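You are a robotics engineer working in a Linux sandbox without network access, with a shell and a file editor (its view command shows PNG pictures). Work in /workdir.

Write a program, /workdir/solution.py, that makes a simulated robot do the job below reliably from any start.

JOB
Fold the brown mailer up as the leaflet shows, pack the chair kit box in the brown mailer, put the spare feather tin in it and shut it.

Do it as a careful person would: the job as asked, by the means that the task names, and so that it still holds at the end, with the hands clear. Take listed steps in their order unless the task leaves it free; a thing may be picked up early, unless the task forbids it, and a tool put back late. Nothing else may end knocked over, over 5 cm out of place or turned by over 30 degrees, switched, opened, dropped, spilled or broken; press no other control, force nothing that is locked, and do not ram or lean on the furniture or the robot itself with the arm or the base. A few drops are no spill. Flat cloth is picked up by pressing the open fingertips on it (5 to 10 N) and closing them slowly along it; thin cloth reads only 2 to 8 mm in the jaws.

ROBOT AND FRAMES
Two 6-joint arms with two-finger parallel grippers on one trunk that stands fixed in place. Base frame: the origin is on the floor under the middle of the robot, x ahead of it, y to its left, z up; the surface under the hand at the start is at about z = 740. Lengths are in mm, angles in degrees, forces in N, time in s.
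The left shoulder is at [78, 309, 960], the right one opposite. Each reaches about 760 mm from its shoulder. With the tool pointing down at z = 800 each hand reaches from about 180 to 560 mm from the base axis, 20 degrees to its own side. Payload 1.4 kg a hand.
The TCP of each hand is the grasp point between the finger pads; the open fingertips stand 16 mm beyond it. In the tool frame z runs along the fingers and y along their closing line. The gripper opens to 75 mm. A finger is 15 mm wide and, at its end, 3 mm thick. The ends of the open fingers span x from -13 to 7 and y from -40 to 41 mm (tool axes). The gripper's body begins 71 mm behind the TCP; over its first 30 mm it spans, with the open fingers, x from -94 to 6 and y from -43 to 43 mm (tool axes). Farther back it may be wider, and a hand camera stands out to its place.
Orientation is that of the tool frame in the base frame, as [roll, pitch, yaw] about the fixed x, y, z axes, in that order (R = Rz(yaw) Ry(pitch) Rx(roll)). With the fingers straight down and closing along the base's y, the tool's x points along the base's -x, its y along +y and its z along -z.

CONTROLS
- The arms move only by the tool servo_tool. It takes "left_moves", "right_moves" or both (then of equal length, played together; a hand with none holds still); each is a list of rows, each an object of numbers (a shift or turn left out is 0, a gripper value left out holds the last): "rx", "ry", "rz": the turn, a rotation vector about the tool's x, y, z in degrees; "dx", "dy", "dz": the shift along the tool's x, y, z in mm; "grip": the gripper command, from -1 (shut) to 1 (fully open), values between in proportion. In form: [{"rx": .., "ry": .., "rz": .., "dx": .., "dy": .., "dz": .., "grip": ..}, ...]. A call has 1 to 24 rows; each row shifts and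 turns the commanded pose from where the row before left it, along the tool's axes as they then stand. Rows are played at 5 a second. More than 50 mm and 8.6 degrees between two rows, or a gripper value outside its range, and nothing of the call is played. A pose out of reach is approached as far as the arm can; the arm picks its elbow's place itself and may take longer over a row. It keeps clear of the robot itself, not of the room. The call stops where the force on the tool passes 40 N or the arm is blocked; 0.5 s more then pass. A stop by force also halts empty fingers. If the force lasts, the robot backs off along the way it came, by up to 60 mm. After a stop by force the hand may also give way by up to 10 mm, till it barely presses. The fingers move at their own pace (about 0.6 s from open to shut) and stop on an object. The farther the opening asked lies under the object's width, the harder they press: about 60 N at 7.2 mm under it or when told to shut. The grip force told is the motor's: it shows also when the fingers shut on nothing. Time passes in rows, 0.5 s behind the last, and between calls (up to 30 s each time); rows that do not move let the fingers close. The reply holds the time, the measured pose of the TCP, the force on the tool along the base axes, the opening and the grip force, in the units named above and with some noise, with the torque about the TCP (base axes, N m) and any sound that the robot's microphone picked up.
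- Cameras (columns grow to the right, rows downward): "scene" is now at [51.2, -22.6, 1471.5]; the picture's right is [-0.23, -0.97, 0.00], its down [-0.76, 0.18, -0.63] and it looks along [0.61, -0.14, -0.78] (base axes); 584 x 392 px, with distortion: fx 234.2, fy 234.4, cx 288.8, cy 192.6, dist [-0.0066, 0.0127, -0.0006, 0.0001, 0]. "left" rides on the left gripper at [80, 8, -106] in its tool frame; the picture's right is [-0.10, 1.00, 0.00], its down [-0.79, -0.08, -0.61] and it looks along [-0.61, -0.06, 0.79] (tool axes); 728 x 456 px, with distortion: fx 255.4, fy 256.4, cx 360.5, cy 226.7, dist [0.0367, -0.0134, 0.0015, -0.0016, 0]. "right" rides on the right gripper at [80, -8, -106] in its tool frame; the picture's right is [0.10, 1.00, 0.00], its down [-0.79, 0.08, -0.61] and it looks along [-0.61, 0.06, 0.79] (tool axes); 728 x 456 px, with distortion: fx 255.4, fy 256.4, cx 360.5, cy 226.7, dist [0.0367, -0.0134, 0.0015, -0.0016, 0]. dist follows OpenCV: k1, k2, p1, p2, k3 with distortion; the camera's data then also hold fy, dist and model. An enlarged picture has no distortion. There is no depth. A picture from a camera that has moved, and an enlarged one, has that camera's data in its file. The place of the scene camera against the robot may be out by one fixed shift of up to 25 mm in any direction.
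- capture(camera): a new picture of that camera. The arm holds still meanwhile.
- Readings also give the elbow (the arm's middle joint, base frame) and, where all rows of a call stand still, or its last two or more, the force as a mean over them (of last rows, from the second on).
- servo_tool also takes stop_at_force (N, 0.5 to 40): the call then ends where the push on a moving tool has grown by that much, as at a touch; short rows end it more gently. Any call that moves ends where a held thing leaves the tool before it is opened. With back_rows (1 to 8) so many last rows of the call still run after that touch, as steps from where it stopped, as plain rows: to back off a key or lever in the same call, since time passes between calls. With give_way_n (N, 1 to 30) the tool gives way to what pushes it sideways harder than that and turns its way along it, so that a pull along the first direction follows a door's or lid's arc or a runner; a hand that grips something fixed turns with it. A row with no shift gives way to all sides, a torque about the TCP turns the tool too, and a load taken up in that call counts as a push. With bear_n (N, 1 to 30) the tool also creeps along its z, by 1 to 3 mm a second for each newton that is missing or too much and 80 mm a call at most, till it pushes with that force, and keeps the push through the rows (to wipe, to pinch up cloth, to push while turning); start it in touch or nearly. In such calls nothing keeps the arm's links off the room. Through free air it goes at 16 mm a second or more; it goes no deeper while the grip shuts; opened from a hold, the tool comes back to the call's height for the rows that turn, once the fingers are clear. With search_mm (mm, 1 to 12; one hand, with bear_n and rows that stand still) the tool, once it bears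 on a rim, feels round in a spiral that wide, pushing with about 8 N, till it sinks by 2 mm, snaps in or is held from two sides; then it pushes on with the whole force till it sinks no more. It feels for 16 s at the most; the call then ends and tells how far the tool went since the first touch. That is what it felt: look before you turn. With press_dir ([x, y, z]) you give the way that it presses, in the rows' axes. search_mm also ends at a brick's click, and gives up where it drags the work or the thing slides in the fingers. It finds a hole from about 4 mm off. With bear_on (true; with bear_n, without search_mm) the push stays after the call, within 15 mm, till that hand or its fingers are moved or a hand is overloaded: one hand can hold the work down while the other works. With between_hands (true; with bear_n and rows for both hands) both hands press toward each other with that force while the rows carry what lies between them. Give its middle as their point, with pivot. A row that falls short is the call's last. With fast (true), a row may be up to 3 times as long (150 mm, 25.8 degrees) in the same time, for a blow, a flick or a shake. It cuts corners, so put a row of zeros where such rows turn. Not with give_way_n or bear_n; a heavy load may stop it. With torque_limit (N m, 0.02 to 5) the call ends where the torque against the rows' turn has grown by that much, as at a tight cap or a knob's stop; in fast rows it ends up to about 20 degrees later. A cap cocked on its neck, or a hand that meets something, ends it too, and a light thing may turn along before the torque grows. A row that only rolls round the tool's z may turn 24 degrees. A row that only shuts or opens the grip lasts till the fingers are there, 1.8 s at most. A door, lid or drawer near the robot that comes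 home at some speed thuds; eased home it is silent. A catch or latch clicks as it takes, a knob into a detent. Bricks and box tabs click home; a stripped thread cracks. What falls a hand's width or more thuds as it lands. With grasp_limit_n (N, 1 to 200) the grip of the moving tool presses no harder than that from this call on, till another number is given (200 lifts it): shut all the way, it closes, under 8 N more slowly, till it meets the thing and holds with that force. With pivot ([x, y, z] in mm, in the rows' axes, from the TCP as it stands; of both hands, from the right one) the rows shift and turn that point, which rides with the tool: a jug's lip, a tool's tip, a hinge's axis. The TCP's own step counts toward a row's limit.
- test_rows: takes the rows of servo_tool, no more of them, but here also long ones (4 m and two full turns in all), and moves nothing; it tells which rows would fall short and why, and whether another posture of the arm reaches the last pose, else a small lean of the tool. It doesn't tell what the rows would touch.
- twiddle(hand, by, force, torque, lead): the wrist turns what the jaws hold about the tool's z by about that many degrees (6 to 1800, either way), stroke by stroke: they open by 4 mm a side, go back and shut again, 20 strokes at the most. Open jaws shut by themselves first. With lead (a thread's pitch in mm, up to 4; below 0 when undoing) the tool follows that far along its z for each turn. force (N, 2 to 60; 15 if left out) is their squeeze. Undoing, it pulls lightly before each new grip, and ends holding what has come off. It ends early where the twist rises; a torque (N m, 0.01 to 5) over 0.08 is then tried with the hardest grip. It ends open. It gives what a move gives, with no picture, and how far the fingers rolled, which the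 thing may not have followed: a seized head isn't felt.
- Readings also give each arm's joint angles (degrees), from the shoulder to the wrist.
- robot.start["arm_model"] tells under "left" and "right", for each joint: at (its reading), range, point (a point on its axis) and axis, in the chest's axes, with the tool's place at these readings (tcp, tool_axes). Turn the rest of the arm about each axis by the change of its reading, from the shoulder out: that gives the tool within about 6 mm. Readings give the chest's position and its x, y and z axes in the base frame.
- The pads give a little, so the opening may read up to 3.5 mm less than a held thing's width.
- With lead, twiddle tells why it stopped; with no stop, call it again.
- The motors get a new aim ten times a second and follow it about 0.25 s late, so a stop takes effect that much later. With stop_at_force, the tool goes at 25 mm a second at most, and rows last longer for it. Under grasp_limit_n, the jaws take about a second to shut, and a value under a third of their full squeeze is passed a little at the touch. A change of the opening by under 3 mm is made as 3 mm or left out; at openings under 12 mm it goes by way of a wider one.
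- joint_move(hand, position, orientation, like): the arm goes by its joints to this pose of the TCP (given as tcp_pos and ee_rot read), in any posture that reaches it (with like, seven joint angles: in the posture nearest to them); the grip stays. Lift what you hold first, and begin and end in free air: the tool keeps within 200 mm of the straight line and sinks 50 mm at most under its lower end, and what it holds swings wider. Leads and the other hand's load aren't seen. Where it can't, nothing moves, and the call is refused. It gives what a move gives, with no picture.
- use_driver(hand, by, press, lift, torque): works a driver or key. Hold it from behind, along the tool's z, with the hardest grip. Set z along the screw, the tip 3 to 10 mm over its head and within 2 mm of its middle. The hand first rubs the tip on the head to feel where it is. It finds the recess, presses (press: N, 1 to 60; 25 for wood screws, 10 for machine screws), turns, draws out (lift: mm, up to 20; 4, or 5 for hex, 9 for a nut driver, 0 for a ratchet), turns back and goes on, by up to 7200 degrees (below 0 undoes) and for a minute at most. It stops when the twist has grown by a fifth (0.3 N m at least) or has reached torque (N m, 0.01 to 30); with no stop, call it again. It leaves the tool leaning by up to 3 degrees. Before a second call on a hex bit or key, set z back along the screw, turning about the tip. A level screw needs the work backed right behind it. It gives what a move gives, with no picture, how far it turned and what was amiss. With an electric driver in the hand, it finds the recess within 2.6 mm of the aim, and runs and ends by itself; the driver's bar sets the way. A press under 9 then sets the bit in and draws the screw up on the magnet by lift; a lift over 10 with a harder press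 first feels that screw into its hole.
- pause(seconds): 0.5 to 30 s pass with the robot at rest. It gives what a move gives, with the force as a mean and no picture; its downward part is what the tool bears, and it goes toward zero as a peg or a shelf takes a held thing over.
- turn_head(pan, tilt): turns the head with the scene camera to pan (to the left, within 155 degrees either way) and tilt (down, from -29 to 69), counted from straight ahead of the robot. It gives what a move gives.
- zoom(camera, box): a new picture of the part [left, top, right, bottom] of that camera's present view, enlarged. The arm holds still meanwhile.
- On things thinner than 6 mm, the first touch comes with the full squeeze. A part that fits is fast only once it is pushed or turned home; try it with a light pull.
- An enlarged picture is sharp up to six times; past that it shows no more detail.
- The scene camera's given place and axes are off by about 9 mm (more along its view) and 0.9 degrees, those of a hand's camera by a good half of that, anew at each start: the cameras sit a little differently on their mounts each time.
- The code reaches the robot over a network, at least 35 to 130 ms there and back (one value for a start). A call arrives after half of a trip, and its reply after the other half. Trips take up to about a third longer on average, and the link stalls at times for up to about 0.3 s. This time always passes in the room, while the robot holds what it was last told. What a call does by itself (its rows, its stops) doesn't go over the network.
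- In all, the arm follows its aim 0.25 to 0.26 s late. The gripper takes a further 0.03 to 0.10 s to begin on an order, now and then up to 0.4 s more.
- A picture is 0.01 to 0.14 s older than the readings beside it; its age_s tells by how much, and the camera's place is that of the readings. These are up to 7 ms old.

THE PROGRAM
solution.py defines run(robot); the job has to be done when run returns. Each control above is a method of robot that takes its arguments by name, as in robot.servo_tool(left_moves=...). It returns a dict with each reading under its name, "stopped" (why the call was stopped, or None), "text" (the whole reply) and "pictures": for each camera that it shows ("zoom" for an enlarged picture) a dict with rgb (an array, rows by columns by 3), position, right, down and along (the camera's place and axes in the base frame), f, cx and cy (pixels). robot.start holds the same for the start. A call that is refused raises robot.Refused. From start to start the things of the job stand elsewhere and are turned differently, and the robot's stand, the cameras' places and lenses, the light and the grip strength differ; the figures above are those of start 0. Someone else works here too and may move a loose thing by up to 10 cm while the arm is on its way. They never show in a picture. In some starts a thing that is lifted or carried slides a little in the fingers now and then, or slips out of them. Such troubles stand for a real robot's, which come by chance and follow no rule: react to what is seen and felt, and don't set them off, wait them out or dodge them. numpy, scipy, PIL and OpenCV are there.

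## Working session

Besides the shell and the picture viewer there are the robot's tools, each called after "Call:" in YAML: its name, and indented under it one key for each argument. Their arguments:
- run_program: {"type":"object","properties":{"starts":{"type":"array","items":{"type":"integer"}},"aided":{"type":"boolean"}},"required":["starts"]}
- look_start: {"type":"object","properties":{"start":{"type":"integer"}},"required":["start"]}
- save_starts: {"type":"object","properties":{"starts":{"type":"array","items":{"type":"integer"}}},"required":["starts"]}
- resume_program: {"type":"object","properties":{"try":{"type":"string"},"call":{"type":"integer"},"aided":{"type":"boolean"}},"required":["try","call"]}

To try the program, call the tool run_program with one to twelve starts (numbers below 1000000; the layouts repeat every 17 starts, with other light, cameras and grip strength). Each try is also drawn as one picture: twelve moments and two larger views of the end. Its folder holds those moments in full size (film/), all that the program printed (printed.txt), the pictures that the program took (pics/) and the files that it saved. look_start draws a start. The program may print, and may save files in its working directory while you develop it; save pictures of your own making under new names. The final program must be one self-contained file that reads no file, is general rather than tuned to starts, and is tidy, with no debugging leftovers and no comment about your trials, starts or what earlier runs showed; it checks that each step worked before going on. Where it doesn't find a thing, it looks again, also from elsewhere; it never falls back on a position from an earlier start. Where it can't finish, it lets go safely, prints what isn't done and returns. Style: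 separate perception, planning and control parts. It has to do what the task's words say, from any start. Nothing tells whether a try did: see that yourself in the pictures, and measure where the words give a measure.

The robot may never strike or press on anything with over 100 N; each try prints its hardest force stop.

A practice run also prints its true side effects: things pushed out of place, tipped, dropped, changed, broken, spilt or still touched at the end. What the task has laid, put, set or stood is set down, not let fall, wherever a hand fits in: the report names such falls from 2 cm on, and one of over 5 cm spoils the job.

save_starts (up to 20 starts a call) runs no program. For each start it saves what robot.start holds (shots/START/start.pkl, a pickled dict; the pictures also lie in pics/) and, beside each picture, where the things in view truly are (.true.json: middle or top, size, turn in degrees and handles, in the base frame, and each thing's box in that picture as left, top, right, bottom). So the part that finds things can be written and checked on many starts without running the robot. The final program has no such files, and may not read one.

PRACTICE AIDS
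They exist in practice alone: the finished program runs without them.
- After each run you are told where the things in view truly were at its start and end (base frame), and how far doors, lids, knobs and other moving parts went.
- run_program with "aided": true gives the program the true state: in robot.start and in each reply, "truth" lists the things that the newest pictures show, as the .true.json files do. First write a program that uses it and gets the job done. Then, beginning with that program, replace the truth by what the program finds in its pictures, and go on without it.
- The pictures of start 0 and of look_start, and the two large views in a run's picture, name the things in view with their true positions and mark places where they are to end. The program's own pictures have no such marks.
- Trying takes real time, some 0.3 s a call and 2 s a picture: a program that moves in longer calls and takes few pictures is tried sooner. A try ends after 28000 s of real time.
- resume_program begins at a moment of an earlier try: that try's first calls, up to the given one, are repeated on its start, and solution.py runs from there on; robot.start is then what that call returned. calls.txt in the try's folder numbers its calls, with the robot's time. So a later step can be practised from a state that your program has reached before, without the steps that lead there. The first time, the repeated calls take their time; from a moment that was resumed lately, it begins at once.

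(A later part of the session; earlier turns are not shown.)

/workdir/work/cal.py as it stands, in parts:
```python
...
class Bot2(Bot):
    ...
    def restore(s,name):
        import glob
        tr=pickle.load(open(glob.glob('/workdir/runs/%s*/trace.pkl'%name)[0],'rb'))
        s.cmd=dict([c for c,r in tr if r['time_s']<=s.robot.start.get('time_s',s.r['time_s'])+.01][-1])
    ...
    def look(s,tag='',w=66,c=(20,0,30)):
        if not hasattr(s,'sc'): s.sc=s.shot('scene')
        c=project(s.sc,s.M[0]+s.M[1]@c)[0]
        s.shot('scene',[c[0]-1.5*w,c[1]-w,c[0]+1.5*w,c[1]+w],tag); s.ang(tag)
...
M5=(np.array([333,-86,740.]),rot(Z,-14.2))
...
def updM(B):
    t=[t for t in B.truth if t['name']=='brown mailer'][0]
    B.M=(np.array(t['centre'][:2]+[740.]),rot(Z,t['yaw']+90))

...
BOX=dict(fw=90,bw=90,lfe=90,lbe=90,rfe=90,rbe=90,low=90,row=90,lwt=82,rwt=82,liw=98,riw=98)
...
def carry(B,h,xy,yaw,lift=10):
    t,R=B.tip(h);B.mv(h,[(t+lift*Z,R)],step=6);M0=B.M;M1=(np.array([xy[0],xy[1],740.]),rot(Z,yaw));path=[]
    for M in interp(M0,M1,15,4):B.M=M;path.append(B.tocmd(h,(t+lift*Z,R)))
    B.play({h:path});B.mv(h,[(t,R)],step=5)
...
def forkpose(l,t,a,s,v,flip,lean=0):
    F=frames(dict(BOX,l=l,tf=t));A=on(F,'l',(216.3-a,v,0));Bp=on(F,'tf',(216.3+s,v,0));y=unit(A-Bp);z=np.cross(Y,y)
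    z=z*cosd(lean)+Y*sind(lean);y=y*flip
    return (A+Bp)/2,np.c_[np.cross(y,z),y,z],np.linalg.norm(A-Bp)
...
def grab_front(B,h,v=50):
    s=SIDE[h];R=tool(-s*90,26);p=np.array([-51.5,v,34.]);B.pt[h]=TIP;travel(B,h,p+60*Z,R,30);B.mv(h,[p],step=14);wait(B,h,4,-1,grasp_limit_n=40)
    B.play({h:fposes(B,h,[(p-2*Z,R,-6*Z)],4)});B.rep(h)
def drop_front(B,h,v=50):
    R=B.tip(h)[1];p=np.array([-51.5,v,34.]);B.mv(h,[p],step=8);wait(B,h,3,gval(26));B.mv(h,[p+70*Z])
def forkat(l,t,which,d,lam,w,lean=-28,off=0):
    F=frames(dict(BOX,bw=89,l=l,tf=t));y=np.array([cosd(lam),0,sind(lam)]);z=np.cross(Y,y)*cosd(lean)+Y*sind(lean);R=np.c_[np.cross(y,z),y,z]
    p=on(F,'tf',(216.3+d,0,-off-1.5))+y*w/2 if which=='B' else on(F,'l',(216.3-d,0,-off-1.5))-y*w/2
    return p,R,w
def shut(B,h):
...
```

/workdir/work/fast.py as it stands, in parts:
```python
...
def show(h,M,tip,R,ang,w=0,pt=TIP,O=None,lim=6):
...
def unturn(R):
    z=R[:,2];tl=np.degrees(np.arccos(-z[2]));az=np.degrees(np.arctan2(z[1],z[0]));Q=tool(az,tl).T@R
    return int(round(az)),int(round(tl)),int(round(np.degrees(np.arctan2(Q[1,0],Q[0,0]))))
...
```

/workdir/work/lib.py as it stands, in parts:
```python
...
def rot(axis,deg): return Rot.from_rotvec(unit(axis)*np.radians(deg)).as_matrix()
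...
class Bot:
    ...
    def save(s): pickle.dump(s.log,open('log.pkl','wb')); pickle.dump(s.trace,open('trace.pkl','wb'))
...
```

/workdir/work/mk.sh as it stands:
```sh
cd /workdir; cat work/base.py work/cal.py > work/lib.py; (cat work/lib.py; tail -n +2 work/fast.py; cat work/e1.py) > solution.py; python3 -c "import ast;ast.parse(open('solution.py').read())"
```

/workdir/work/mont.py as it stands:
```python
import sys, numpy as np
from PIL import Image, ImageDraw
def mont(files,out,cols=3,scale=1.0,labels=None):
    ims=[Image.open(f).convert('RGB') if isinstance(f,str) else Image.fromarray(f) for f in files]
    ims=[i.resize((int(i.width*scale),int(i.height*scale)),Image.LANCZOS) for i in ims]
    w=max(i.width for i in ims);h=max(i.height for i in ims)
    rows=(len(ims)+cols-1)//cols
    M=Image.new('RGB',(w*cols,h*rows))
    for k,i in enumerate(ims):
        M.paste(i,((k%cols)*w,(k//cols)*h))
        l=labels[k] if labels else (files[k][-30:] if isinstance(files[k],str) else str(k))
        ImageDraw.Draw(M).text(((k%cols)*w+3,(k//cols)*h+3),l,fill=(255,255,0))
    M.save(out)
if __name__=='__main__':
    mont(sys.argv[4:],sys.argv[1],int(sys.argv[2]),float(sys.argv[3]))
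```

```bash
cd /workdir; cat work/cal.py; cat work/e1.py; cat work/z.sh; cat work/last.sh
```

```text
def grav(h,q):
    p,R,P,A=fk(h,q,True)
    ms=[(1.47,(P[1]+P[2])/2,1),(.98,(P[2]+P[3])/2,2),(.47,(P[3]+P[4])/2,3),(.4,P[4],4),(.7,p+R@[-40,0,-85],5)]
    return np.array([sum(m*9.81*np.cross(c-P[j],-Z)@A[j]/1000 for m,c,k in ms if k>=j) for j in range(6)])
CAL={'left':np.array([[-0.44,0.08,0.13,0.88,0.24,1.28],[0,0.06,0.05,0.44,0.53,0.04],[0,0.03,0.05,0.03,0.05,0.38],[1.35,2.44,-5.2,-0.35,-0.46,-0.54],[4.65,-2.18,3.49,0.12,-1.31,-0.72]]),
'right':np.array([[-1.24,-0.24,0,3.34,-0.76,0.29],[0,0.05,0.08,0.32,0.04,-0.01],[0,-0.09,0,0.07,0.12,-0.07],[0.46,-1.21,2.81,-0.07,-0.07,0.14],[13.21,2.22,-1.46,-0.3,-0.68,1.16]])}
def true_of(h,T):
    x=CAL[h];q=ik(h,*T)
    if q is None: raise RuntimeError('reach %s %s'%(h,T[0]))
    g=grav(h,q);p,R=fk(h,q+x[0]+x[1]*g+x[2]*np.tanh(g/.05))
    Rb=Rot.from_rotvec(np.radians(x[4,3:])).as_matrix();c=np.array([333,-86,743.])
    return Rb@(p-c)+c+x[4,:3],Rb@R
def cmd_of(h,T):
    C=T
    for i in range(3):
        A=true_of(h,C);C=(C[0]+T[0]-A[0],T[1]@A[1].T@C[1])
    return C
KJ=np.array([85,70,75,18,19,20.])
TIP=np.array([.5,0,16])
class Bot2(Bot):
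    def __init__(s,robot,M):
        super().__init__(robot); s.M=M; s.pt={h:TIP for h in SIDE}
    def restore(s,name):
        import glob
        tr=pickle.load(open(glob.glob('/workdir/runs/%s*/trace.pkl'%name)[0],'rb'))
        s.cmd=dict([c for c,r in tr if r['time_s']<=s.robot.start.get('time_s',s.r['time_s'])+.01][-1])
    def tip(s,h,cmd=False):
        p,R=true_of(h,s.cmd[h] if cmd else pose(s.r,h)); return s.M[1].T@(p+R@s.pt[h]-s.M[0]),s.M[1].T@R
    def tocmd(s,h,T):
        R=s.M[1]@T[1]; return cmd_of(h,(s.M[0]+s.M[1]@T[0]-R@s.pt[h],R))
    def path(s,h,pts,step=30,turn=7):
        a=s.tip(h,True);out=[]
        for b in pts:
            b=(np.array(b[0],float),b[1]) if len(b)==2 else (np.array(b,float),a[1])
            out+=interp(a,b,step,turn);a=b
        out=[s.tocmd(h,T) for T in out]
        m=min(margin(h,*T) for T in out)
        if m<0: print('LIMIT',h,m)
        return out
    def loaded(s,h,T,F):
        C=s.tocmd(h,T);q=ik(h,*C);p,R,P,A=fk(h,q,True);t=p+R@s.pt[h];F=s.M[1]@F
        tau=np.array([A[j]@np.cross(t-P[j],F)/1000 for j in range(6)])
        return fk(h,q+np.degrees(tau/KJ))
    def fpath(s,h,pts,R,step=3):
        out=[];a=s.cmd[h]
        for p,F in pts:
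            b=s.loaded(h,(np.array(p,float),R),np.array(F,float));out+=interp(a,b,step,4);a=b
        return out
    def fmv(s,h,pts,R,step=3,grip=None,**kw): return s.play({h:s.fpath(h,pts,R,step)},{h:grip},**kw)
    def mv(s,h,pts,step=30,grip=None,turn=7,**kw):
        return s.play({h:s.path(h,pts,step,turn)},{h:grip},**kw)
    def mv2(s,L,R,step=30,grip={},**kw):
        return s.play({'left':s.path('left',L,step),'right':s.path('right',R,step)},grip,**kw)
    def jm(s,h,p,R,grip=None): return s.gojoint(h,*s.tocmd(h,(np.array(p,float),R)),grip=grip)
    def rep(s,h,tag=''):
        print(tag,h[0],'tip',s.tip(h)[0],'cmd',s.tip(h,True)[0],'F',s.M[1].T@s.r[h+'_force'],'w',s.r[h+'_width'],[l for l in s.r['text'].split('\n') if 'sound' in l or 'hear' in l])
    def look(s,tag='',w=66,c=(20,0,30)):
        if not hasattr(s,'sc'): s.sc=s.shot('scene')
        c=project(s.sc,s.M[0]+s.M[1]@c)[0]
        s.shot('scene',[c[0]-1.5*w,c[1]-w,c[0]+1.5*w,c[1]+w],tag); s.ang(tag)
    def ang(s,tag=''):
        if s.truth:
            o=[]
            for t in s.truth:
                n=t['name'].replace('brown mailer','').split()
                if 'now' in t:
                    if abs(t['now'])>.4:o.append(''.join(w[0] for w in n)+('g' if n[-1]=='wing' else '')+'=%.0f'%t['now'])
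                elif not n: o.append('M%s %s t%s'%(t['centre'],t['yaw'],t['tilt']))
            print(tag,' '.join(o))
def tool(az,tilt,roll=0):
    """fingers point down, leaning by tilt so that they point towards azimuth az; roll 0: camera under/behind"""
    return rot(Z,az)@rot(Y,-tilt)@DOWN@rot(Z,roll)
M5=(np.array([333,-86,740.]),rot(Z,-14.2))
def truthM(B,tag='M',cam='left'):
    B.shot(cam);t=[t for t in B.truth if t['name']=='brown mailer'][0]
    B.M=(np.array(t['centre'][:2]+[740.]),rot(Z,t['yaw']+90));B.ang(tag)
def edge_catch(B,h,p,d,R,N=6,gap=5,grip=-1):
    p=np.array(p,float);d=unit(d)
    B.mv(h,[(p-gap*d+12*Z,R)],grip=grip);B.mv(h,[p-gap*d-4*Z],step=4)
    zt=B.tip(h)[0][2];o=[]
    def st():
        t=B.tip(h)[0];o.append('%.1f/%.1f'%((t-p)@d,t[2]-zt));return t
    st()
    B.mv(h,[p+(zt-2.5)*Z,p+14*d+(zt-2)*Z],step=4);t=st();t[2]=zt
    B.fmv(h,[(t,N*d-3*Z)],R,step=4);t=st()
    print('zt %.1f'%zt,*o);return t
def sync(B,h):
    B.cmd[h]=pose(B.r,h)
def wait(B,h,n=2,grip=None,**kw): return B.play({h:[B.cmd[h]]*n},{h:grip},**kw)
def fposes(B,h,pts,step=8,turn=5):
    out=[];a=B.cmd[h]
    for p,R,F in pts:
        b=B.loaded(h,(np.array(p,float),R),np.array(F,float));out+=interp(a,b,step,turn);a=b
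    return out
def stiff(B,h,p,R):
    C=B.tocmd(h,(np.array(p,float),R));q=ik(h,*C);p,R,P,A=fk(h,q,True);t=p+R@B.pt[h]
    J=B.M[1].T@np.array([np.cross(A[j],t-P[j]) for j in range(6)]).T
    return np.linalg.inv(J@np.diag(1/KJ/1000)@J.T)
def depth(B,h,p,R,W): return min(32,W/stiff(B,h,p,R)[2,2])
def pinch_roll(B,h,E,d,R0,angles,w,W=20,F=10,clear=4,opening=75,dip=1.5,look=True,under=12):
    E=np.array(E,float);d=unit(d);ax=np.cross(Z,d);sg=np.sign(R0[:,1]@d)
    B.pt[h]=np.array([.5,sg*(opening/2+1),16])
    A=E+d*(opening+1-clear)+3*Z;R=rot(ax,-dip)@R0
    B.jm(h,A+30*Z,R,grip=opening/37.5-1);B.mv(h,[A+8*Z])
    B.mv(h,[A-depth(B,h,A,R,W)*Z],step=6)
    wait(B,h,5,(w-under)/37.5-1,grasp_limit_n=F);w=B.r[h+'_width']
    B.pt[h]=np.array([.5,sg*(w/2+1),16]);A=A-d*(opening-w)/2;B.rep(h,'shut')
    for a in angles:
        R=rot(ax,a)@R0
        B.mv(h,[(A-depth(B,h,A,R,W)*Z,R)],step=8,turn=4)
        if look: B.shot(h);B.ang('%d w%.1f g%.1f %s R%.1f'%(a,B.r[h+'_width'],B.r[h+'_gripper_force'],B.tip(h)[0],rvec(B.tip(h)[1]@R0.T)@ax))
        if B.r['stopped']: break
    wait(B,h,2,1);B.mv(h,[A+10*Z,(A+90*Z,R0)]);B.shot(h);B.ang('rel')
    return A
def hold(B,h,p,R,W=18,grip=-1):
    B.pt[h]=TIP;p=np.array(p,float)
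    B.jm(h,p+50*Z,R,grip=grip);B.mv(h,[p+8*Z]);B.mv(h,[p-depth(B,h,p,R,W)*Z],step=7,grasp_limit_n=200)
def unhold(B,h,up=60):
    t,R=B.tip(h);B.mv(h,[t+5*Z],step=10);B.mv(h,[t+up*Z])
def sweep(B,h,c,out,R,angles,r=65,lap=14,F=5,tag=''):
    """c: point on hinge, out: direction of the flat flap; the tip carries the flap round"""
    c=np.array(c,float);out=unit(out);pts=[]
    for a in angles:
        e=out*np.cos(np.radians(a))+Z*np.sin(np.radians(a));n=-out*np.sin(np.radians(a))+Z*np.cos(np.radians(a))
        p=c+r*e-lap*Z-1.5*n if a<=95 else c+(r-lap)*e-2*n
        f=n if a>72 else unit(-out+.33*Z)
        pts.append((p,R,F*f))
    B.play({h:fposes(B,h,pts,10)})
def crack(B,h,E,d,R0,passes,L=65,W=26,F=10,clear=4,dip=1.5,ff=0,turn=3):
    E=np.array(E,float);d=unit(d);ax=np.cross(Z,d);sg=np.sign(R0[:,1]@d);opening=min(75,L+clear+1);g=opening/37.5-1
    def pivot(w): B.pt[h]=np.array([.5,sg*(w/2+1),16]);return E+d*(w+1-(clear if w==opening else 0))+3*Z
    def press(A,R):
        K=stiff(B,h,A,R);o=-depth(B,h,A,R,W)*Z
        if ff:
            f=K@o;f-=d*(f@d-np.clip(f@d,-ff,ff));o=np.linalg.solve(K,f);o*=min(1,36/np.linalg.norm(o))
        return (A+o,R)
    A=pivot(opening);R=rot(ax,-dip)@R0
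    B.jm(h,A+30*Z,R,grip=g);B.mv(h,[A+8*Z])
    for a in passes:
        A=pivot(opening);B.mv(h,[press(A,R)],step=7)
        wait(B,h,4,(L-4.5)/37.5-1,grasp_limit_n=28);w0=B.r[h+'_width']
        wait(B,h,2,-1,grasp_limit_n=F);w=B.r[h+'_width'];A=pivot(w)
        B.mv(h,[press(A,rot(ax,b)@R0) for b in np.linspace(0,a,int(a/8)+1)[1:]],step=8,turn=turn)
        B.shot(h);B.ang('%d w%.1f>%.1f>%.1f g%.1f'%(a,w0,w,B.r[h+'_width'],B.r[h+'_gripper_force']))
        wait(B,h,2,g);B.mv(h,[(pivot(opening)+5*Z,R)],step=12)
    B.mv(h,[(A+70*Z,R0)],grasp_limit_n=200);B.shot(h);B.ang('rel')
def bear(B,h,p,R,W=20,F=(0,0,0),grip=-1,n=15):
    B.pt[h]=TIP;p=np.array(p,float)
    B.jm(h,p+50*Z,R,grip=grip);B.mv(h,[p+8*Z]);B.mv(h,[p-6*Z],step=7,grasp_limit_n=200)
    d=unit(np.linalg.solve(stiff(B,h,p,R),np.array(F,float)-W*Z))
    wait(B,h,n,bear_n=W,bear_on=True,press_dir=(R.T@d).tolist());print('d',d*10)
def hold(B,h,p,R,W=18,F=(0,0,0),grip=-1):
    B.pt[h]=TIP;p=np.array(p,float)
    B.jm(h,p+50*Z,R,grip=grip);B.mv(h,[p+8*Z])
    o=np.linalg.solve(stiff(B,h,p,R),np.array(F,float)-W*Z)*[.85,.85,1];o*=min(1,80/np.linalg.norm(o))
    B.mv(h,[p-4*Z,p+o],step=9,grasp_limit_n=200);B.held=p
def unhold(B,h,up=60):
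    t=B.tip(h)[0];B.mv(h,[t-3*Z,t+5*Z],step=12);B.mv(h,[t+up*Z])
def sind(a): return np.sin(np.radians(a))
def cosd(a): return np.cos(np.radians(a))
def gval(w): return float(np.clip(w/37.5-1,-1,1))
def playg(B,h,path,grips,**kw):
    pre=interp(B.cmd[h],path[0])[:-1];path=pre+list(path);grips=[grips[0]]*len(pre)+list(grips)
    for i in range(0,len(path),24):
        R=rows(B.cmd[h],path[i:i+24]);B.cmd[h]=path[i:i+24][-1]
        for r,g in zip(R,grips[i:]): r['grip']=g
        B.r=B.robot.servo_tool(**{h+'_moves':R},**kw);B.trace.append((dict(B.cmd),{k:v for k,v in B.r.items() if k not in('pictures','truth')}))
        for l in B.r['text'].split('\n'):
            if l.split(':')[0] not in STD and 'allow a turn' not in l and not l.startswith('truth'): print('  >>',l[:200])
        if B.r['stopped'] or 'out of reach' in B.r['text']: B.save();raise SystemExit('STOP')
def fold_over(B,h,C,d,R0,a,w0,keys,L=65,W=20,F=10,look=True,under=12):
    """C on crease, d inward; keys: (lean, wall angle)"""
    C=np.array(C,float);d=unit(d);ax=np.cross(Z,d);sg=np.sign(R0[:,1]@d);A=C+a*d+3*Z
    def width(lam,phi):
        return a*cosd(lam)+L*cosd(phi-lam)+1.5 if phi-lam<=90 else a*sind(phi)/sind(phi-lam)
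    def at(lam,w,f,up=0):
        B.pt[h]=np.array([.5,sg*(w/2+1),16]);return B.loaded(h,(A+up*Z,rot(ax,lam)@R0),-f*Z)
    B.play({h:interp(B.cmd[h],at(0,w0,0,80))},{h:gval(w0)})
    B.play({h:interp(B.cmd[h],at(0,w0,0,6))+[at(0,w0,0,0),at(0,w0,0,-5),at(0,w0,1,-6)]+interp(at(0,w0,1,-6),at(0,w0,W),8)});B.rep(h,'press')
    lam,w=0,w0
    for group in keys:
        path=[];gr=[]
        for l2,phi in group:
            w2=width(l2,phi);n=max(2,int(np.ceil(max(abs(l2-lam)/4.5,abs(w2-w)/4))))
            for k in range(1,n+1):
                wk=w+(w2-w)*k/n;path.append(at(lam+(l2-lam)*k/n,wk,W));gr.append(gval(wk-under))
            lam,w=l2,w2
        playg(B,h,path,gr,grasp_limit_n=F)
        if look: B.shot(h);B.ang('%s w%.1f/%.1f g%.1f %s'%(group[-1],w,B.r[h+'_width'],B.r[h+'_gripper_force'],B.tip(h)[0]))
    n=5;path=[at(lam,w+(75-w)*k/n,W*(1-k/n*.7)) for k in range(1,n+1)];gr=[gval(w+(75-w)*k/n) for k in range(1,n+1)]
    path+=[at(lam,75,0,3),at(lam,75,0,25),at(lam,75,0,55)];path+=interp(path[-1],at(0,75,0,80))
    playg(B,h,path,gr+[1]*40);B.shot(h);B.ang('rel')
    return [t['now'] for t in B.truth if t['name']=='brown mailer front wall'][0]
def updM(B):
    t=[t for t in B.truth if t['name']=='brown mailer'][0]
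    B.M=(np.array(t['centre'][:2]+[740.]),rot(Z,t['yaw']+90))

def ang(B,n): return [t['now'] for t in B.truth if t['name']=='brown mailer '+n][0]
def lidpt(a,r,v,off=6):
    return np.array([51.5,v,1.5])+r*np.array([cosd(a),0,sind(a)])-off*np.array([-sind(a),0,cosd(a)])
def lidn(a): return np.array([-sind(a),0,cosd(a)])
def rod(a,r,v,s,az,tl,F,off=0):
    R=tool(az,tl,90);n=lidn(a);t=(2.5+s*.25)*abs(R[:,1]@n)+6*abs(R[:,0]@n)
    return lidpt(a,r,v,1.5+t+off)+s*R[:,2],R,F*n
ROD=[(14,190,-87,45,64,68,1),(30,190,-87,45,66,74,1.4),(50,190,-87,45,68,76,1.4),(65,190,-87,45,68,74,1.4),(80,188,-87,45,70,70,1.4),(95,185,-87,45,72,64,1.4),(108,180,-85,35,80,56,1.5),(120,165,-65,5,88,50,1.7),(132,135,-58,0,88,46,2),(144,110,-55,0,88,42,2.5),(156,90,-55,0,88,38,3)]
def earpt(end,side,wall,th,r,s,off=5):
    """end: -1 front, 1 back; side: 1 left"""
    e=np.array([end*cosd(wall),0,sind(wall)]);n=np.array([-end*sind(wall),0,cosd(wall)]);o=side*Y
    d=o*cosd(th)+n*sind(th);m=n*cosd(th)-o*sind(th)
    return np.array([51.5*end,100*side,1.5])+s*e+r*d-off*m,m
BEAR=[(-22,36,28,88,55),(10,36,28,88,55),(35,36,26,85,55),(60,36,24,78,55),(85,36,22,68,52),(110,36,20,58,50),(135,36,20,52,48),(158,36,20,48,46)]
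FEAR=[(-30,36,28,75,50),(0,36,28,75,50),(30,36,26,75,50),(60,36,24,80,50),(85,36,22,85,50),(110,36,20,92,48),(135,36,20,98,46),(160,36,20,102,44)]
def earpath(end,side,wall,T,F=2):
    o=[]
    for th,r,s,az,tl in T:
        p,m=earpt(end,side,wall,th,r,s);o.append((p,tool(-side*az,tl,-side*90),F*m*(th>0)))
    return o
FEAR=[(-22,28,70,41,180),(10,28,66,42,178),(40,26,68,41,178),(70,24,74,40,180),(100,22,82,39,185),(125,20,85,38,185),(152,20,87,37,185)]
BEAR=[(-22,28,92,52,100),(10,28,92,52,100),(40,26,90,52,100),(70,24,84,52,100),(100,22,73,56,95),(125,20,62,60,88),(152,20,57,62,85)]
def earpath(n,A,T,F=2):
    o=[];end=1 if n[1]=='b' else -1;side=1 if n[0]=='l' else -1
    for th,s,az,tl,ro in T:
        R=tool(-side*az,tl,-side*ro);p,m=pushpt(dict(A,**{n:th}),n,(end*(51.5+s),side*136),R);o.append((p,R,F*m*(th>0)))
    return o
def siderot(s,lam,tl): return rot(X,-s*lam)@tool(0,tl)
def raise_side(B,h,s,u=-5,tl=20):
    B.pt[h]=TIP;R=siderot(s,58,tl);ui=-26
    travel(B,h,[ui,s*256,22],R);B.mv(h,[[ui,s*252,7.0]],step=8);B.rep(h,'down')
    B.mv(h,[[ui,s*224,7.5]],step=8);B.rep(h,'in');B.look('in')
    pts=[]
    for phi,r,lam,uu in((10,120,60,ui),(25,118,64,ui),(45,110,70,-15),(60,95,70,u),(75,75,70,u),(88,64,70,u)):
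        n=np.array([0,-s*sind(phi),cosd(phi)]);pts.append((np.array([uu,s*(103.3+r*cosd(phi)),1.5+r*sind(phi)])-4*n,siderot(s,lam,tl),n*135/r))
    for g in(pts[:3],pts[3:]):B.play({h:fposes(B,h,g,12)});B.rep(h);B.look('raise')
def roll_side(B,h,s,groups,u=-5,tl=20,F=15):
    n='l' if s>0 else 'r';last=getattr(B,'lastw',0)
    for keys in groups:
        path=[];gr=[];a=B.cmd[h]
        for beta,lam,ao,ai,ow,under in keys:
            Fr=frames({n+'ow':ow,n+'wt':min(beta,90),n+'iw':max(0,beta-90)})
            po=on(Fr,n+'ow',(u,s*(168.4-ao),0));pi=on(Fr,n+'iw',(u,s*(175.2+ai),0));d=pi-po
            R=siderot(s,lam,tl);w=abs(d@R[:,1]);tip=po+R[:,1]*(d@R[:,1])/2
            b=B.tocmd(h,(tip,R));k=max(2,len(interp(a,b,8,5)),int(abs(w-under-last)/5));path+=interp(a,b,n=k);gr+=[gval(last+(w-under-last)*(i+1)/k) for i in range(k)];a=b;last=w-under
        playg(B,h,path,gr,grasp_limit_n=F);B.rep(h,'w%.0f'%w);B.look(str(beta));B.lastw=last
def sidekey(s,ow,beta,a,lam,w,F,u,tl=17):
    n='l' if s>0 else 'r';wt=min(90,max(0,(beta-15)*.62));Fr=frames({n+'ow':ow,n+'wt':wt,n+'iw':beta-wt});R=siderot(s,lam,tl)
    m=Fr[n+'iw'][1][:,2];pi=on(Fr,n+'iw',(u,s*(175.2+a),0));inw=-s*R[:,1]
    if w is None: k=Fr[n+'ow'][1][:,2];w=(pi-on(Fr,n+'ow',(u,s*120,0)))@k/(inw@k)
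    return pi-inw*w/2-m*2.5*max(0,inw@m),R,w,F*m
SIDEK=[[(2,18,49,58,0,1.5,-22,12),(15,27,49,62,0,1.5,-16,10),(35,33,49,64,0,1.5,-10,10),(58,38,49,60,0,1.5,-5,12)],
 [(76,42,49,48,30,2,-5,15),(85,55,49,38,66,2,-5,17)],[(86,75,49,33,70,2,-5),(86,95,48,28,None,2,-5)],[(86,120,46,20,None,1,-5),(87,145,44,12,None,0,-5)],[(88,165,43,5,None,0,-5),(90,180,42,0,None,0,-5)]]
def roll_side(B,h,s,groups,F=15):
    last=0;B.pt[h]=TIP
    for keys in groups:
        path=[];gr=[];a=B.cmd[h]
        for k in keys:
            tip,R,w,f=sidekey(s,*k);w-=0 if k[4] is not None else (k[1]-95)/85*14-2
            b=B.loaded(h,(tip,R),f);n=max(2,len(interp(a,b,9,5)),int(abs(w-last)/4));path+=interp(a,b,n=n);gr+=[gval(last+(w-last)*(i+1)/n) for i in range(n)];a=b;last=w
        playg(B,h,path,gr,grasp_limit_n=F);B.rep(h,'w%.0f'%w);B.look(str(k[:2]));B.save()
def clamp_front(B,h,v,R,u0=-59,z=32):
    B.pt[h]=TIP;travel(B,h,[u0,v,85],R,50);B.mv(h,[[u0,v,z],[-54,v,z]],step=14);wait(B,h,5,-1,grasp_limit_n=40);B.rep(h,'clamp')
def sidekey(s,ow,beta,a,lam,w,F,u,tl=17):
    n='l' if s>0 else 'r';wt=min(90,max(beta/2,beta-8));Fr=frames({n+'ow':ow,n+'wt':wt,n+'iw':beta-wt});R=siderot(s,lam,tl)
    m=Fr[n+'iw'][1][:,2];pi=on(Fr,n+'iw',(u,s*(175.2+a),0));inw=-s*R[:,1]
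    if w is None: k=Fr[n+'ow'][1][:,2];w=(pi-on(Fr,n+'ow',(u,s*120,0)))@k/(inw@k)
    return pi-inw*w/2-m*2.5*max(0,inw@m),R,w,F*m
SIDEK=[[(6,4,46,58,0,1.5,-8,12),(22,8,46,62,0,1.5,-8,10),(45,10,46,66,0,1.5,-8,10),(66,12,46,66,0,1.5,-5,12)],
 [(82,20,46,58,20,2,-5,15),(86,40,46,44,56,2,-5)],[(86,65,46,35,70,2,-5),(86,95,45,28,None,2,-5)],[(86,120,44,20,None,1,-5),(87,145,43,12,None,0,-5)],[(88,165,42,5,None,0,-5),(90,180,42,0,None,0,-5)]]
SIDEK=[[(6,4,46,58,0,1.5,-8,12),(22,8,46,62,0,1.5,-8,10),(45,10,42,66,0,1.5,-8,10),(66,10,32,66,0,1.5,-5,12)],
 [(88,12,22,64,10,3,-5,15),(90,40,20,54,30,4,-5)],[(90,70,19,44,44,4,-5),(90,100,19,34,46,4,-5)],[(89,122,26,22,None,2,-5),(89,145,36,10,None,0,-5)],[(89,165,42,0,None,0,-5),(90,180,44,-4,None,0,-5)]]
BEAR=[(-22,18,120,32,114),(10,18,112,36,108),(40,18,94,48,93),(70,18,87,56,90),(100,18,82,62,90),(125,18,67,64,92),(150,18,57,66,89)]
def earpath(n,A,T,F=(0,4.5,4,3,2.5,2,2)):
    o=[];end=1 if n[1]=='b' else -1;side=1 if n[0]=='l' else -1
    for (th,s,az,tl,ro),f in zip(T,F):
        R=tool(-side*az,tl,-side*ro);p,m=pushpt(dict(A,**{n:th}),n,(end*(51.5+s),side*135),R);o.append((p,R,f*m))
    return o
SIDEK=[[(6,4,46,58,0,1.5,-8,12),(22,8,46,62,0,1.5,-8,10),(45,10,42,66,0,1.5,-8,10),(66,10,32,66,0,1.5,-10,15),
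 (88,12,22,64,10,3,-12,22),(90,40,20,54,30,4,-14,28)],[(90,70,19,44,44,4,-15,30),(90,100,19,34,46,4,-15,30)],[(89,122,26,22,None,2,-15,31)],[(89,145,34,10,None,0,-14,32)],[(89,165,38,0,None,0,-12,33)],[(90,180,38,-4,None,0,-12,33)]]
LFEAR=[(-22,34,16,26,-80),(10,34,49,34,-59),(40,34,72,44,-51),(70,34,89,55,-47),(100,34,101,61,-45),(125,36,108,64,-45),(148,38,115,65,-41)]
def soft(B,h,path,grips,**kw):
    """play, going on after harmless stops"""
    i=0;pre=interp(B.cmd[h],path[0])[:-1];path=pre+list(path);grips=[grips[0]]*len(pre)+list(grips)
    while i<len(path):
        P=path[i:i+24];R=rows(B.cmd[h],P);B.cmd[h]=P[-1]
        for r,g in zip(R,grips[i:]):
            if g is not None: r['grip']=g
        B.r=B.robot.servo_tool(**{h+'_moves':R},**kw);st=B.r['stopped']
        for l in B.r['text'].split('\n'):
            if l.split(':')[0] not in STD and 'allow a turn' not in l and not l.startswith('truth'): print('  >>',l[:200])
        if st or 'out of reach' in B.r['text']:
            B.cmd={k:pose(B.r,k) if st or k==h else B.cmd[k] for k in SIDE}
        B.trace.append((dict(B.cmd),{k:v for k,v in B.r.items() if k not in('pictures','truth')}))
        if st and 'left the tool' in B.r['text']:
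            import re;i+=int(re.search(r'stopped in row (\d+)',B.r['text']).group(1))
            if i<len(path):
                pre=interp(B.cmd[h],path[i],9,5)[:-1];path[i:i]=pre;grips[i:i]=[grips[i]]*len(pre)
        elif st: B.save();raise SystemExit('STOP')
        else: i+=24
playg=soft
def fold_ear(B,h,n,T,hold=6):
    B.known=dict(getattr(B,'known',{}),**angs(B));A=dict(B.known);T=[(A.get(n,0)-22,)+T[0][1:]]+T[1:];P=earpath(n,A,T);B.pt[h]=TIP
    q,R,F=P[0]
    travel(B,h,q-30*R[:,2],R);B.mv(h,[q]);B.save()
    B.play({h:fposes(B,h,P[1:],10)});B.rep(h);B.robot.pause(seconds=hold);B.look('ear')
    P=earpath(n,A,T,[0]*9)
    B.play({h:fposes(B,h,P[-2:2:-1],15)});t,R=B.tip(h,True);B.mv(h,[t-70*R[:,2]]);B.look('back');B.save()
SIDEK=[[(6,4,46,58,0,1.5,-8,12),(22,8,46,62,0,1.5,-8,10),(45,10,42,66,0,1.5,-8,10),(66,10,32,66,0,1.5,-10,15),
 (88,12,22,64,10,3,-12,22),(90,40,20,54,30,4,-14,28)],[(90,70,19,44,44,4,-15,30),(90,100,19,34,46,4,-15,30)],[(89,122,26,22,None,2,-15,31),(89,145,34,10,None,0,-14,32)]]
def lock_side(B,h,s):
    R=siderot(s,2,36)
    path=B.path(h,[([-6,s*90,30],siderot(s,5,34)),([2,s*88,14],R)],4)
    soft(B,h,path,[gval(w) for w in np.linspace(26,37,len(path))],grasp_limit_n=60);B.rep(h);B.look('low')
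    W=np.linspace(34,9,9);soft(B,h,[B.tocmd(h,(np.array([2,s*(105-w/2),15.]),siderot(s,0,36))) for w in W],[gval(w) for w in W]);B.rep(h);B.look('in')
    c=np.array([0,s*104.8,66.6]);p=np.array([3,s*100,15.]);R=siderot(s,0,36);wait(B,h,2,-1,grasp_limit_n=22)
    lams=np.linspace(2,22,11);W=9.4+52*sind(lams)
    soft(B,h,[B.tocmd(h,(c+rot(X,s*l)@(p-[0,s*(w-9.4)/2,0]-c),rot(X,s*l)@R)) for l,w in zip(lams,W)],[gval(w-8) for w in W]);B.rep(h);B.look('rolled');B.save()
    B.mv(h,[(p+[-6,-s*2,15],R)],grip=gval(40),turn=4);B.look('open');B.save()
LBEAR=[(-22,24,110,53,104),(10,24,110,53,104),(40,24,98,55,102),(70,24,87,59,99),(100,24,81,62,96),(125,26,73,63,99),(148,28,64,63,103)]
BOX=dict(fw=90,bw=90,lfe=90,lbe=90,rfe=90,rbe=90,low=90,row=90,lwt=82,rwt=82,liw=98,riw=98)
def tuckpose(l,t,v=50,psi=40,sd=26):
    F=frames(dict(BOX,l=l,tf=t));R=F['tf'][1];e,n=R[:,0],R[:,2]
    z=-Y*sind(psi)-e*cosd(psi);x=np.cross(n,z);x*=np.sign(x@Y)
    return on(F,'tf',(216.3+sd,v,1.5)),frame(z,x)
WKEYS=[(-25,0,0),(10,8,4),(45,8,3.5),(80,2,3),(110,-4,3),(140,-11,3),(170,-16,3)]
WING={'left':[(-88,80,-49),(-88,80,-49),(-88,80,-48),(-85,80,-47),(-82,78,-45),(-78,78,-43),(-72,78,-40)],
 'right':[(83,62,130),(90,55,145),(89,48,150),(87,46,149),(81,45,145),(79,45,144),(74,45,140)]}
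def fold_wing(B,h,hold=4):
    s=SIDE[h];n=h[0]+'wg';B.known=dict(B.known,**angs(B));A=dict(B.known);B.pt[h]=TIP
    def pt(k,f=1):
        th,dl,F=WKEYS[k];R=tool(*WING[h][k]);th+=A.get(n,0)*(k==0)
        p,m=pushpt(dict(A,l=A['l']+dl,**{n:th}),n,(116.5+56,s*(92.3+42)),R);return p,R,f*F*m
    q,R,F=pt(0);travel(B,h,q-40*R[:,2],R);B.mv(h,[q]);B.look('at');B.save()
    for ks in((1,2),(3,4),(5,6)):B.play({h:fposes(B,h,[pt(k) for k in ks],10)});B.rep(h);B.look('w')
    B.robot.pause(seconds=hold)
    B.play({h:fposes(B,h,[pt(k,0) for k in(5,4,3)],15)});t,R=B.tip(h,True);B.mv(h,[t-60*R[:,2]]);B.look('back');B.save()
WKEYS=[(-34,46,0,0),(5,44,14,3),(45,44,15,3.5),(80,44,5,3),(110,43,-3,3),(140,42,-10,3),(170,42,-15,3)]
def fold_wing(B,h,hold=4):
    s=SIDE[h];n=h[0]+'wg';B.known=dict(B.known,**angs(B));A=dict(B.known);B.pt[h]=TIP;R=tool(-s*50,66)
    def pt(k,f=1):
        th,d,dl,F=WKEYS[k];th+=A.get(n,0)*(k==0)
        p,m=pushpt(dict(A,l=A['l']+dl,**{n:th}),n,(116.5+54,s*(92.3+d)),R);return p,R,f*F*m
    q,R,F=pt(0);travel(B,h,q+s*38*Y,R);B.mv(h,[q]);B.look('at');B.save()
    for ks in((1,),(2,),(3,4),(5,6)):B.play({h:fposes(B,h,[pt(k) for k in ks],10)});B.rep(h);B.look('w')
    B.robot.pause(seconds=hold)
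    B.play({h:fposes(B,h,[pt(k,0) for k in(5,4,3)],15)});t,R=B.tip(h,True);B.mv(h,[t-60*R[:,2]+s*20*Y]);B.look('back');B.save()
def grab_wall(B,h):
    s=SIDE[h];R=siderot(s,0,20);p=np.array([-6,s*100,32.]);B.pt[h]=TIP;travel(B,h,p-65*R[:,2],R,40);B.mv(h,[p],step=14);wait(B,h,4,-1,grasp_limit_n=40)
    B.play({h:fposes(B,h,[(p-2*Z,R,-6*Z)],4)});B.rep(h)
def drop_wall(B,h):
    s=SIDE[h];R=B.tip(h)[1];p=np.array([-6,s*100,32.]);B.mv(h,[p],step=8);wait(B,h,3,gval(40));B.mv(h,[p-70*R[:,2]])
def pack(B,h,name,goal,w,F,tl=15):
    t=[t for t in B.truth if t['name']==name][0];c=B.M[1].T@(np.array(t['centre'])-B.M[0]);B.pt[h]=TIP
    a=t['yaw']-np.degrees(np.arctan2(B.M[1][1,0],B.M[1][0,0]));p=np.array([c[0],c[1],6.])
    az=max([a,a+180] if 'kit' in name else range(-180,180,15),key=lambda a:min(pickscore(h,B.M,p+z*Z,tool(a,tl)) for z in(0,35,70,130)));R=tool(az,tl)
    travel(B,h,p+70*Z,R,75);B.mv(h,[p],step=14);wait(B,h,6,-1,grasp_limit_n=F);B.rep(h,'got');B.mv(h,[p+30*Z],step=10);B.rep(h,'up')
    B.mv(h,[p+130*Z]);R=tool(-90,tl);g=np.array([goal[0],goal[1],9.]);B.jm(h,[0,240,140],R);B.mv(h,[[g[0]-10,g[1],125],g+85*Z]);B.look('over');B.mv(h,[g+15*Z],step=15);B.mv(h,[g-2*Z],step=5);B.rep(h,'down')
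    wait(B,h,4,gval(w+9));B.mv(h,[g+100*Z],step=20);B.look('put');B.save()
def carry(B,h,xy,yaw,lift=10):
    t,R=B.tip(h);B.mv(h,[(t+lift*Z,R)],step=6);M0=B.M;M1=(np.array([xy[0],xy[1],740.]),rot(Z,yaw));path=[]
    for M in interp(M0,M1,15,4):B.M=M;path.append(B.tocmd(h,(t+lift*Z,R)))
    B.play({h:path});B.mv(h,[(t,R)],step=5)
def park(B,h,w=0):
    B.pt[h]=TIP;travel(B,h,B.M[1].T@(np.array([330,SIDE[h]*330,950.])-B.M[0]),B.M[1].T@DOWN,w)
def forkpose(l,t,a,s,v,flip,lean=0):
    F=frames(dict(BOX,l=l,tf=t));A=on(F,'l',(216.3-a,v,0));Bp=on(F,'tf',(216.3+s,v,0));y=unit(A-Bp);z=np.cross(Y,y)
    z=z*cosd(lean)+Y*sind(lean);y=y*flip
    return (A+Bp)/2,np.c_[np.cross(y,z),y,z],np.linalg.norm(A-Bp)
def pickscore(h,M,p,R):
    s=place(h,M,p,R,75)
    return -99 if s is None else min((s[0]-LIM[:,0]).min(),(LIM[:,1]-s[0]).min(),bodygap(s[1],s[3]))
WKEYS=[(-34,45,0,0),(10,43,9,3),(52,42,10,3.3),(84,43,4,3),(110,43,-3,3),(140,42,-10,3),(170,42,-15,3)]
def grab_front(B,h,v=50):
    s=SIDE[h];R=tool(-s*90,26);p=np.array([-51.5,v,34.]);B.pt[h]=TIP;travel(B,h,p+60*Z,R,30);B.mv(h,[p],step=14);wait(B,h,4,-1,grasp_limit_n=40)
    B.play({h:fposes(B,h,[(p-2*Z,R,-6*Z)],4)});B.rep(h)
def drop_front(B,h,v=50):
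    R=B.tip(h)[1];p=np.array([-51.5,v,34.]);B.mv(h,[p],step=8);wait(B,h,3,gval(26));B.mv(h,[p+70*Z])
def forkat(l,t,which,d,lam,w,lean=-28,off=0):
    F=frames(dict(BOX,bw=89,l=l,tf=t));y=np.array([cosd(lam),0,sind(lam)]);z=np.cross(Y,y)*cosd(lean)+Y*sind(lean);R=np.c_[np.cross(y,z),y,z]
    p=on(F,'tf',(216.3+d,0,-off-1.5))+y*w/2 if which=='B' else on(F,'l',(216.3-d,0,-off-1.5))-y*w/2
    return p,R,w
def shut(B,h):
    B.pt[h]=TIP;A=B.known=dict(B.known,**angs(B));l0,t0=A['l'],A['tf']
    def both(l,t,a=26,s=35):
        p,R,w=forkpose(l,t,a,s,0,1,-28);return p-1.5*R[:,2],R,w-1
    G=[[forkat(l0,t0,'B',35,-8,52,off=4),forkat(l0+8,92,'B',35,-8,50),forkat(0,104,'B',35,-8,44)],[both(15,106,20),both(30,108,24)],[both(45,112),both(56,115)],[both(62,115),both(67,114)],
       [forkat(70,110,'A',26,26,56),forkat(76,100,'A',26,22,75)],[forkat(84,100,'A',26,15,75),forkat(92,100,'A',26,10,75)]]
    p,R,w=G[0][0];travel(B,h,p+35*Z,R,w);last=w
    for gi,keys in enumerate(G):
        path=[];gr=[];a=B.cmd[h]
        for p,R,w in keys:
            b=B.loaded(h,(p,R),-Z*(2,3,3.5,3.5,5,7)[gi]);n=max(2,len(interp(a,b,7,4)),int(abs(w-last)/5));path+=interp(a,b,n=n);gr+=[gval(last+(w-last)*(i+1)/n) for i in range(n)];a=b;last=w
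        soft(B,h,path,gr,grasp_limit_n=15);B.rep(h);B.look('g%d'%gi);B.save()
    B.play({h:fposes(B,h,[(p,R,-14*Z)],5)});B.robot.pause(seconds=4);B.rep(h);B.look('press');B.save()
    B.mv(h,[p+5*Z,p+70*Z],step=10);B.look('off');B.save()
def run(robot):
    B=Bot2(robot,M5);B.restore('089');h='right';L='left';B.M=(np.array([363,-83,740.]),rot(Z,17));B.known=dict(BOX,lbe=-81,rwg=16,tf=67,l=-24,bw=87,lwg=101)
    B.look('s')
    grab_front(B,L);drop_wall(B,h);B.look('swap');updM(B);fold_wing(B,h);park(B,h)
    drop_front(B,L);B.look('end');updM(B);B.save();shut(B,L)
cd /workdir; d=$(ls -d runs/*/ | tail -1); python3 work/mont.py work/m1.png ${1:-4} ${2:-0.7} $d/pics/*${3:-zoom}.png; tail -1 $d/calls.txt
#!/bin/bash
# usage: last.sh [cols] [scale] : montage of the newest run's pictures
d=$(ls -d /workdir/runs/*/ | sort | tail -1); echo $d; tail -1 $d/calls.txt; date
python3 /workdir/work/mont.py /workdir/work/m1.png ${1:-3} ${2:-0.8} $(ls $d/pics/*.png | grep -v -e /000_ -e _scene)
```

```bash
cd /workdir; tail -3 runs/090*/calls.txt; cat runs/090*/printed.txt | tail -20; ls runs/090*/ runs/090*/pics | head -40; cd work; cat > t.py <<'E'
from fast import *; import lib; lib.pushpt=pushpt; lib.frames=frames; lib.on=on
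A=dict(BOX,bw=88,lwg=100,rwg=100)
def keys(lean,l0=-24,t0=67):
    def both(l,t,a=26,s=35):
        p,R,w=forkpose(l,t,a,s,0,1,lean);return (p-1.5*R[:,2],R,w-1),l,t
    f=lambda l,t,*a,**k:(forkat(l,t,*a,lean=lean,**k),l,t)
    return [f(l0,t0,'B',35,-8,52,off=4),f(l0+8,92,'B',35,-8,50),f(0,104,'B',35,-8,44),both(15,106,20),both(30,108,24),both(45,112),both(56,115),both(62,115),both(67,114),f(70,110,'A',26,26,56),f(76,100,'A',26,22,75),f(84,100,'A',26,15,75),f(92,100,'A',26,10,75)]
for xy,yaw,lean in (((340,-50),17,-28),((340,-50),17,-40),((330,0),20,-35)):
    M=(np.array([xy[0],xy[1],740.]),rot(Z,yaw));print(xy,yaw,lean)
    for (p,R,w),l,t in keys(lean):
        print(l,t,p,unturn(R),round(w),show('left',M,p,R,dict(A,l=l,tf=t),w))
E
python3 t.py
```

```text
411 561.4 s servo_tool
412 562.7 s servo_tool
413 562.8 s zoom
  File "solution.py", line 643, in run
    drop_front(B,L);B.look('end');updM(B);B.save();shut(B,L)
                                                   ~~~~^^^^^
  File "solution.py", line 486, in shut
    p,R,w=G[0][0];travel(B,h,p+35*Z,R,w);last=w
                  ~~~~~~^^^^^^^^^^^^^^^^
  File "solution.py", line 610, in travel
    qa=ik(h,*B.cmd[h]);C=B.tocmd(h,(np.array(p,float),R));qb=ik(h,*C);rng=np.random.default_rng(0);wm=max(w,B.r[h+'_width'])
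                         ~~~~~~~^^^^^^^^^^^^^^^^^^^^^^^^^
  File "solution.py", line 130, in tocmd
    R=s.M[1]@T[1]; return cmd_of(h,(s.M[0]+s.M[1]@T[0]-R@s.pt[h],R))
                          ~~~~~~^^^^^^^^^^^^^^^^^^^^^^^^^^^^^^^^^^^^
  File "solution.py", line 116, in cmd_of
    A=true_of(h,C);C=(C[0]+T[0]-A[0],T[1]@A[1].T@C[1])
  File "solution.py", line 109, in true_of
    if q is None: raise RuntimeError('reach %s %s'%(h,T[0]))
                  ^^^^^^^^^^^^^^^^^^^^^^^^^^^^^^^^^^^^^^^^^^
RuntimeError: reach left [467.  -54.  973.3]
runs/090_start5/:
calls.txt
film
film.png
log.pkl
pics
printed.txt
solution.py
trace.pkl

runs/090_start5/pics:
442_zoom.json
442_zoom.png
443_scene.json
443_scene.png
444_zoom.json
444_zoom.png
452_zoom.json
452_zoom.png
457_zoom.json
457_zoom.png
459_zoom.json
459_zoom.png
461_zoom.json
461_zoom.png
463_zoom.json
463_zoom.png
465_zoom.json
465_zoom.png
470_zoom.json
470_zoom.png
475_zoom.json
475_zoom.png
(340, -50) 17 -28
-24 67 [102.3   0.  184. ] (-105, 29, -17) 52 r26 b253 tf/f- -0@0
-16 92 [ 73.5   0.  170.4] (-105, 29, -17) 50 r34 b223 tf/f- -1@0
0 104 [ 41.4   0.  158.3] (-105, 29, -17) 44 r41 b193 l/f+ 5@0 tf/f+ 5@14 tf/f- -1@0
15 106 [ 13.7   0.7 146.4] (-96, 28, -7) 36 r50 b165 l/f+ -1@17 tf/f+ -0@24 tf/f- -1@-0
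30 108 [ -4.2   0.7 131.7] (-76, 29, 16) 37 r61 b131 l/f+ -1@2 tf/f+ 3@27 tf/f- 0@-0
45 112 [-17.4   0.7 113.8] (-54, 35, 41) 36 r64 b92 l/f+ -1@-0 tf/f+ 4@18 tf/f- 1@-0
56 115 [-24.3   0.7  99.6] (-42, 44, 57) 35 r58 b58 l/f+ -1@4 tf/f+ 3@24 tf/f- 1@-0
62 115 [-27.3   0.7  91.5] (-39, 49, 62) 35 r54 b41 l/f+ -1@7 tf/f+ 3@21 tf/f- 1@-0
67 114 [-29.5   0.7  84.5] (-37, 52, 66) 36 r49 b31 fw/f- 6@5 l/f+ -1@3 tf/f+ 3@27 tf/f- 1@-0
70 110 [-40.4   0.   83.5] (-50, 37, 46) 56 r59 b49 l/f+ -1@0
76 100 [-52.6   0.   74.4] (-55, 35, 41) 75 r59 b31 l/f+ -1@0
84 100 [-56.5   0.   68.8] (-64, 31, 30) 75 r61 b33 l/f+ -1@-0
92 100 [-58.1   0.   61.7] (-72, 30, 21) 75 r61 b36 l/f+ -1@0
(340, -50) 17 -40
-24 67 [102.3   0.  184. ] (-99, 41, -12) 52 r47 b250 tf/f- -1@0
-16 92 [ 73.5   0.  170.4] (-99, 41, -12) 50 r54 b220 tf/f- -1@0
0 104 [ 41.4   0.  158.3] (-99, 41, -12) 44 r61 b189 l/f+ 4@0 tf/f+ 5@14 tf/f- -1@0
15 106 [ 13.7   1.  146.2] (-94, 40, -5) 36 r67 b156 l/f+ -1@20 tf/f+ -0@12 tf/f- -1@-0
30 108 [ -4.2   1.  131.5] (-81, 41, 12) 37 r59 b124 l/f+ -1@17 tf/f+ 2@27 tf/f- -1@0
45 112 [-17.3   1.  113.7] (-65, 45, 33) 36 r49 b87 l/f+ -1@0 tf/f+ 4@21 tf/f- 0@-0
56 115 [-24.2   1.   99.4] (-55, 51, 48) 35 r44 b53 l/f+ -1@14 tf/f+ 3@30 tf/f- 0@0
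62 115 [-27.2   1.   91.3] (-52, 55, 54) 35 r42 b40 l/f+ -1@3 tf/f+ 3@30 tf/f- 0@0
67 114 [-29.4   1.   84.4] (-49, 58, 58) 36 r41 b33 fw/f- 6@7 l/f+ -1@0 tf/f+ 3@21 tf/f- 0@0
70 110 [-40.4   0.   83.5] (-62, 46, 37) 56 r45 b46 l/f+ -1@0
76 100 [-52.6   0.   74.4] (-66, 45, 32) 75 r45 b31 l/f+ -1@-0
84 100 [-56.5   0.   68.8] (-73, 42, 23) 75 r46 b31 l/f+ -1@0
92 100 [-58.1   0.   61.7] (-78, 41, 15) 75 r47 b33 l/f+ -1@3
(330, 0) 20 -35
-24 67 [102.3   0.  184. ] (-101, 36, -14) 52 r42 b242 tf/f- -1@-0
-16 92 [ 73.5   0.  170.4] (-101, 36, -14) 50 r49 b212 tf/f- -1@0
0 104 [ 41.4   0.  158.3] (-101, 36, -14) 44 r55 b182 l/f+ 4@-0 tf/f+ 6@9 tf/f- -1@-0
15 106 [ 13.7   0.9 146.3] (-95, 35, -6) 36 r63 b150 l/f+ -1@17 tf/f+ -0@27 tf/f- -1@-0
30 108 [ -4.2   0.9 131.6] (-79, 36, 13) 37 r53 b117 l/f+ -1@13 tf/f+ 3@21 tf/f- -0@-0
45 112 [-17.3   0.9 113.7] (-61, 41, 36) 36 r44 b80 l/f+ -1@13 tf/f+ 3@21 tf/f- 0@-0
56 115 [-24.2   0.9  99.5] (-50, 48, 51) 35 r39 b46 l/f+ -1@13 tf/f+ 3@30 tf/f- 1@-0
62 115 [-27.3   0.9  91.4] (-47, 52, 57) 35 r37 b30 l/f+ -1@7 tf/f+ 3@18 tf/f- 1@-0
67 114 [-29.4   0.9  84.5] (-44, 55, 61) 36 r36 b21 fw/f- 6@7 l/f+ -1@4 tf/f+ 3@27 tf/f- 1@-0
70 110 [-40.4   0.   83.5] (-58, 43, 40) 56 r40 b38 l/f+ -1@0
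76 100 [-52.6   0.   74.4] (-62, 41, 35) 75 r40 b20 l/f+ -1@-0
84 100 [-56.5   0.   68.8] (-70, 38, 25) 75 r41 b21 l/f+ -1@0
92 100 [-58.1   0.   61.7] (-76, 36, 17) 75 r42 b24 l/f+ -1@-0
```

```bash
cd /workdir; sed -i 's/def forkat(l,t,which,d,lam,w,lean=-28/def forkat(l,t,which,d,lam,w,lean=-34/; s/p,R,w=forkpose(l,t,a,s,0,1,-28)/p,R,w=forkpose(l,t,a,s,0,1,-34)/' work/cal.py; cat > work/e1.py <<'E'
def run(robot):
    B=Bot2(robot,M5);B.restore('090');h='right';L='left';B.M=(np.array([370,-91,740.]),rot(Z,17));B.known=dict(BOX,lbe=-81,rwg=100,tf=67,l=-24,bw=87,lwg=101)
    B.look('s');updM(B)
    grab_front(B,L);carry(B,L,(338,-52),17)
    drop_front(B,L);B.look('end');updM(B);B.save();shut(B,L)
E
bash work/mk.sh
```

```text
(no output)
```

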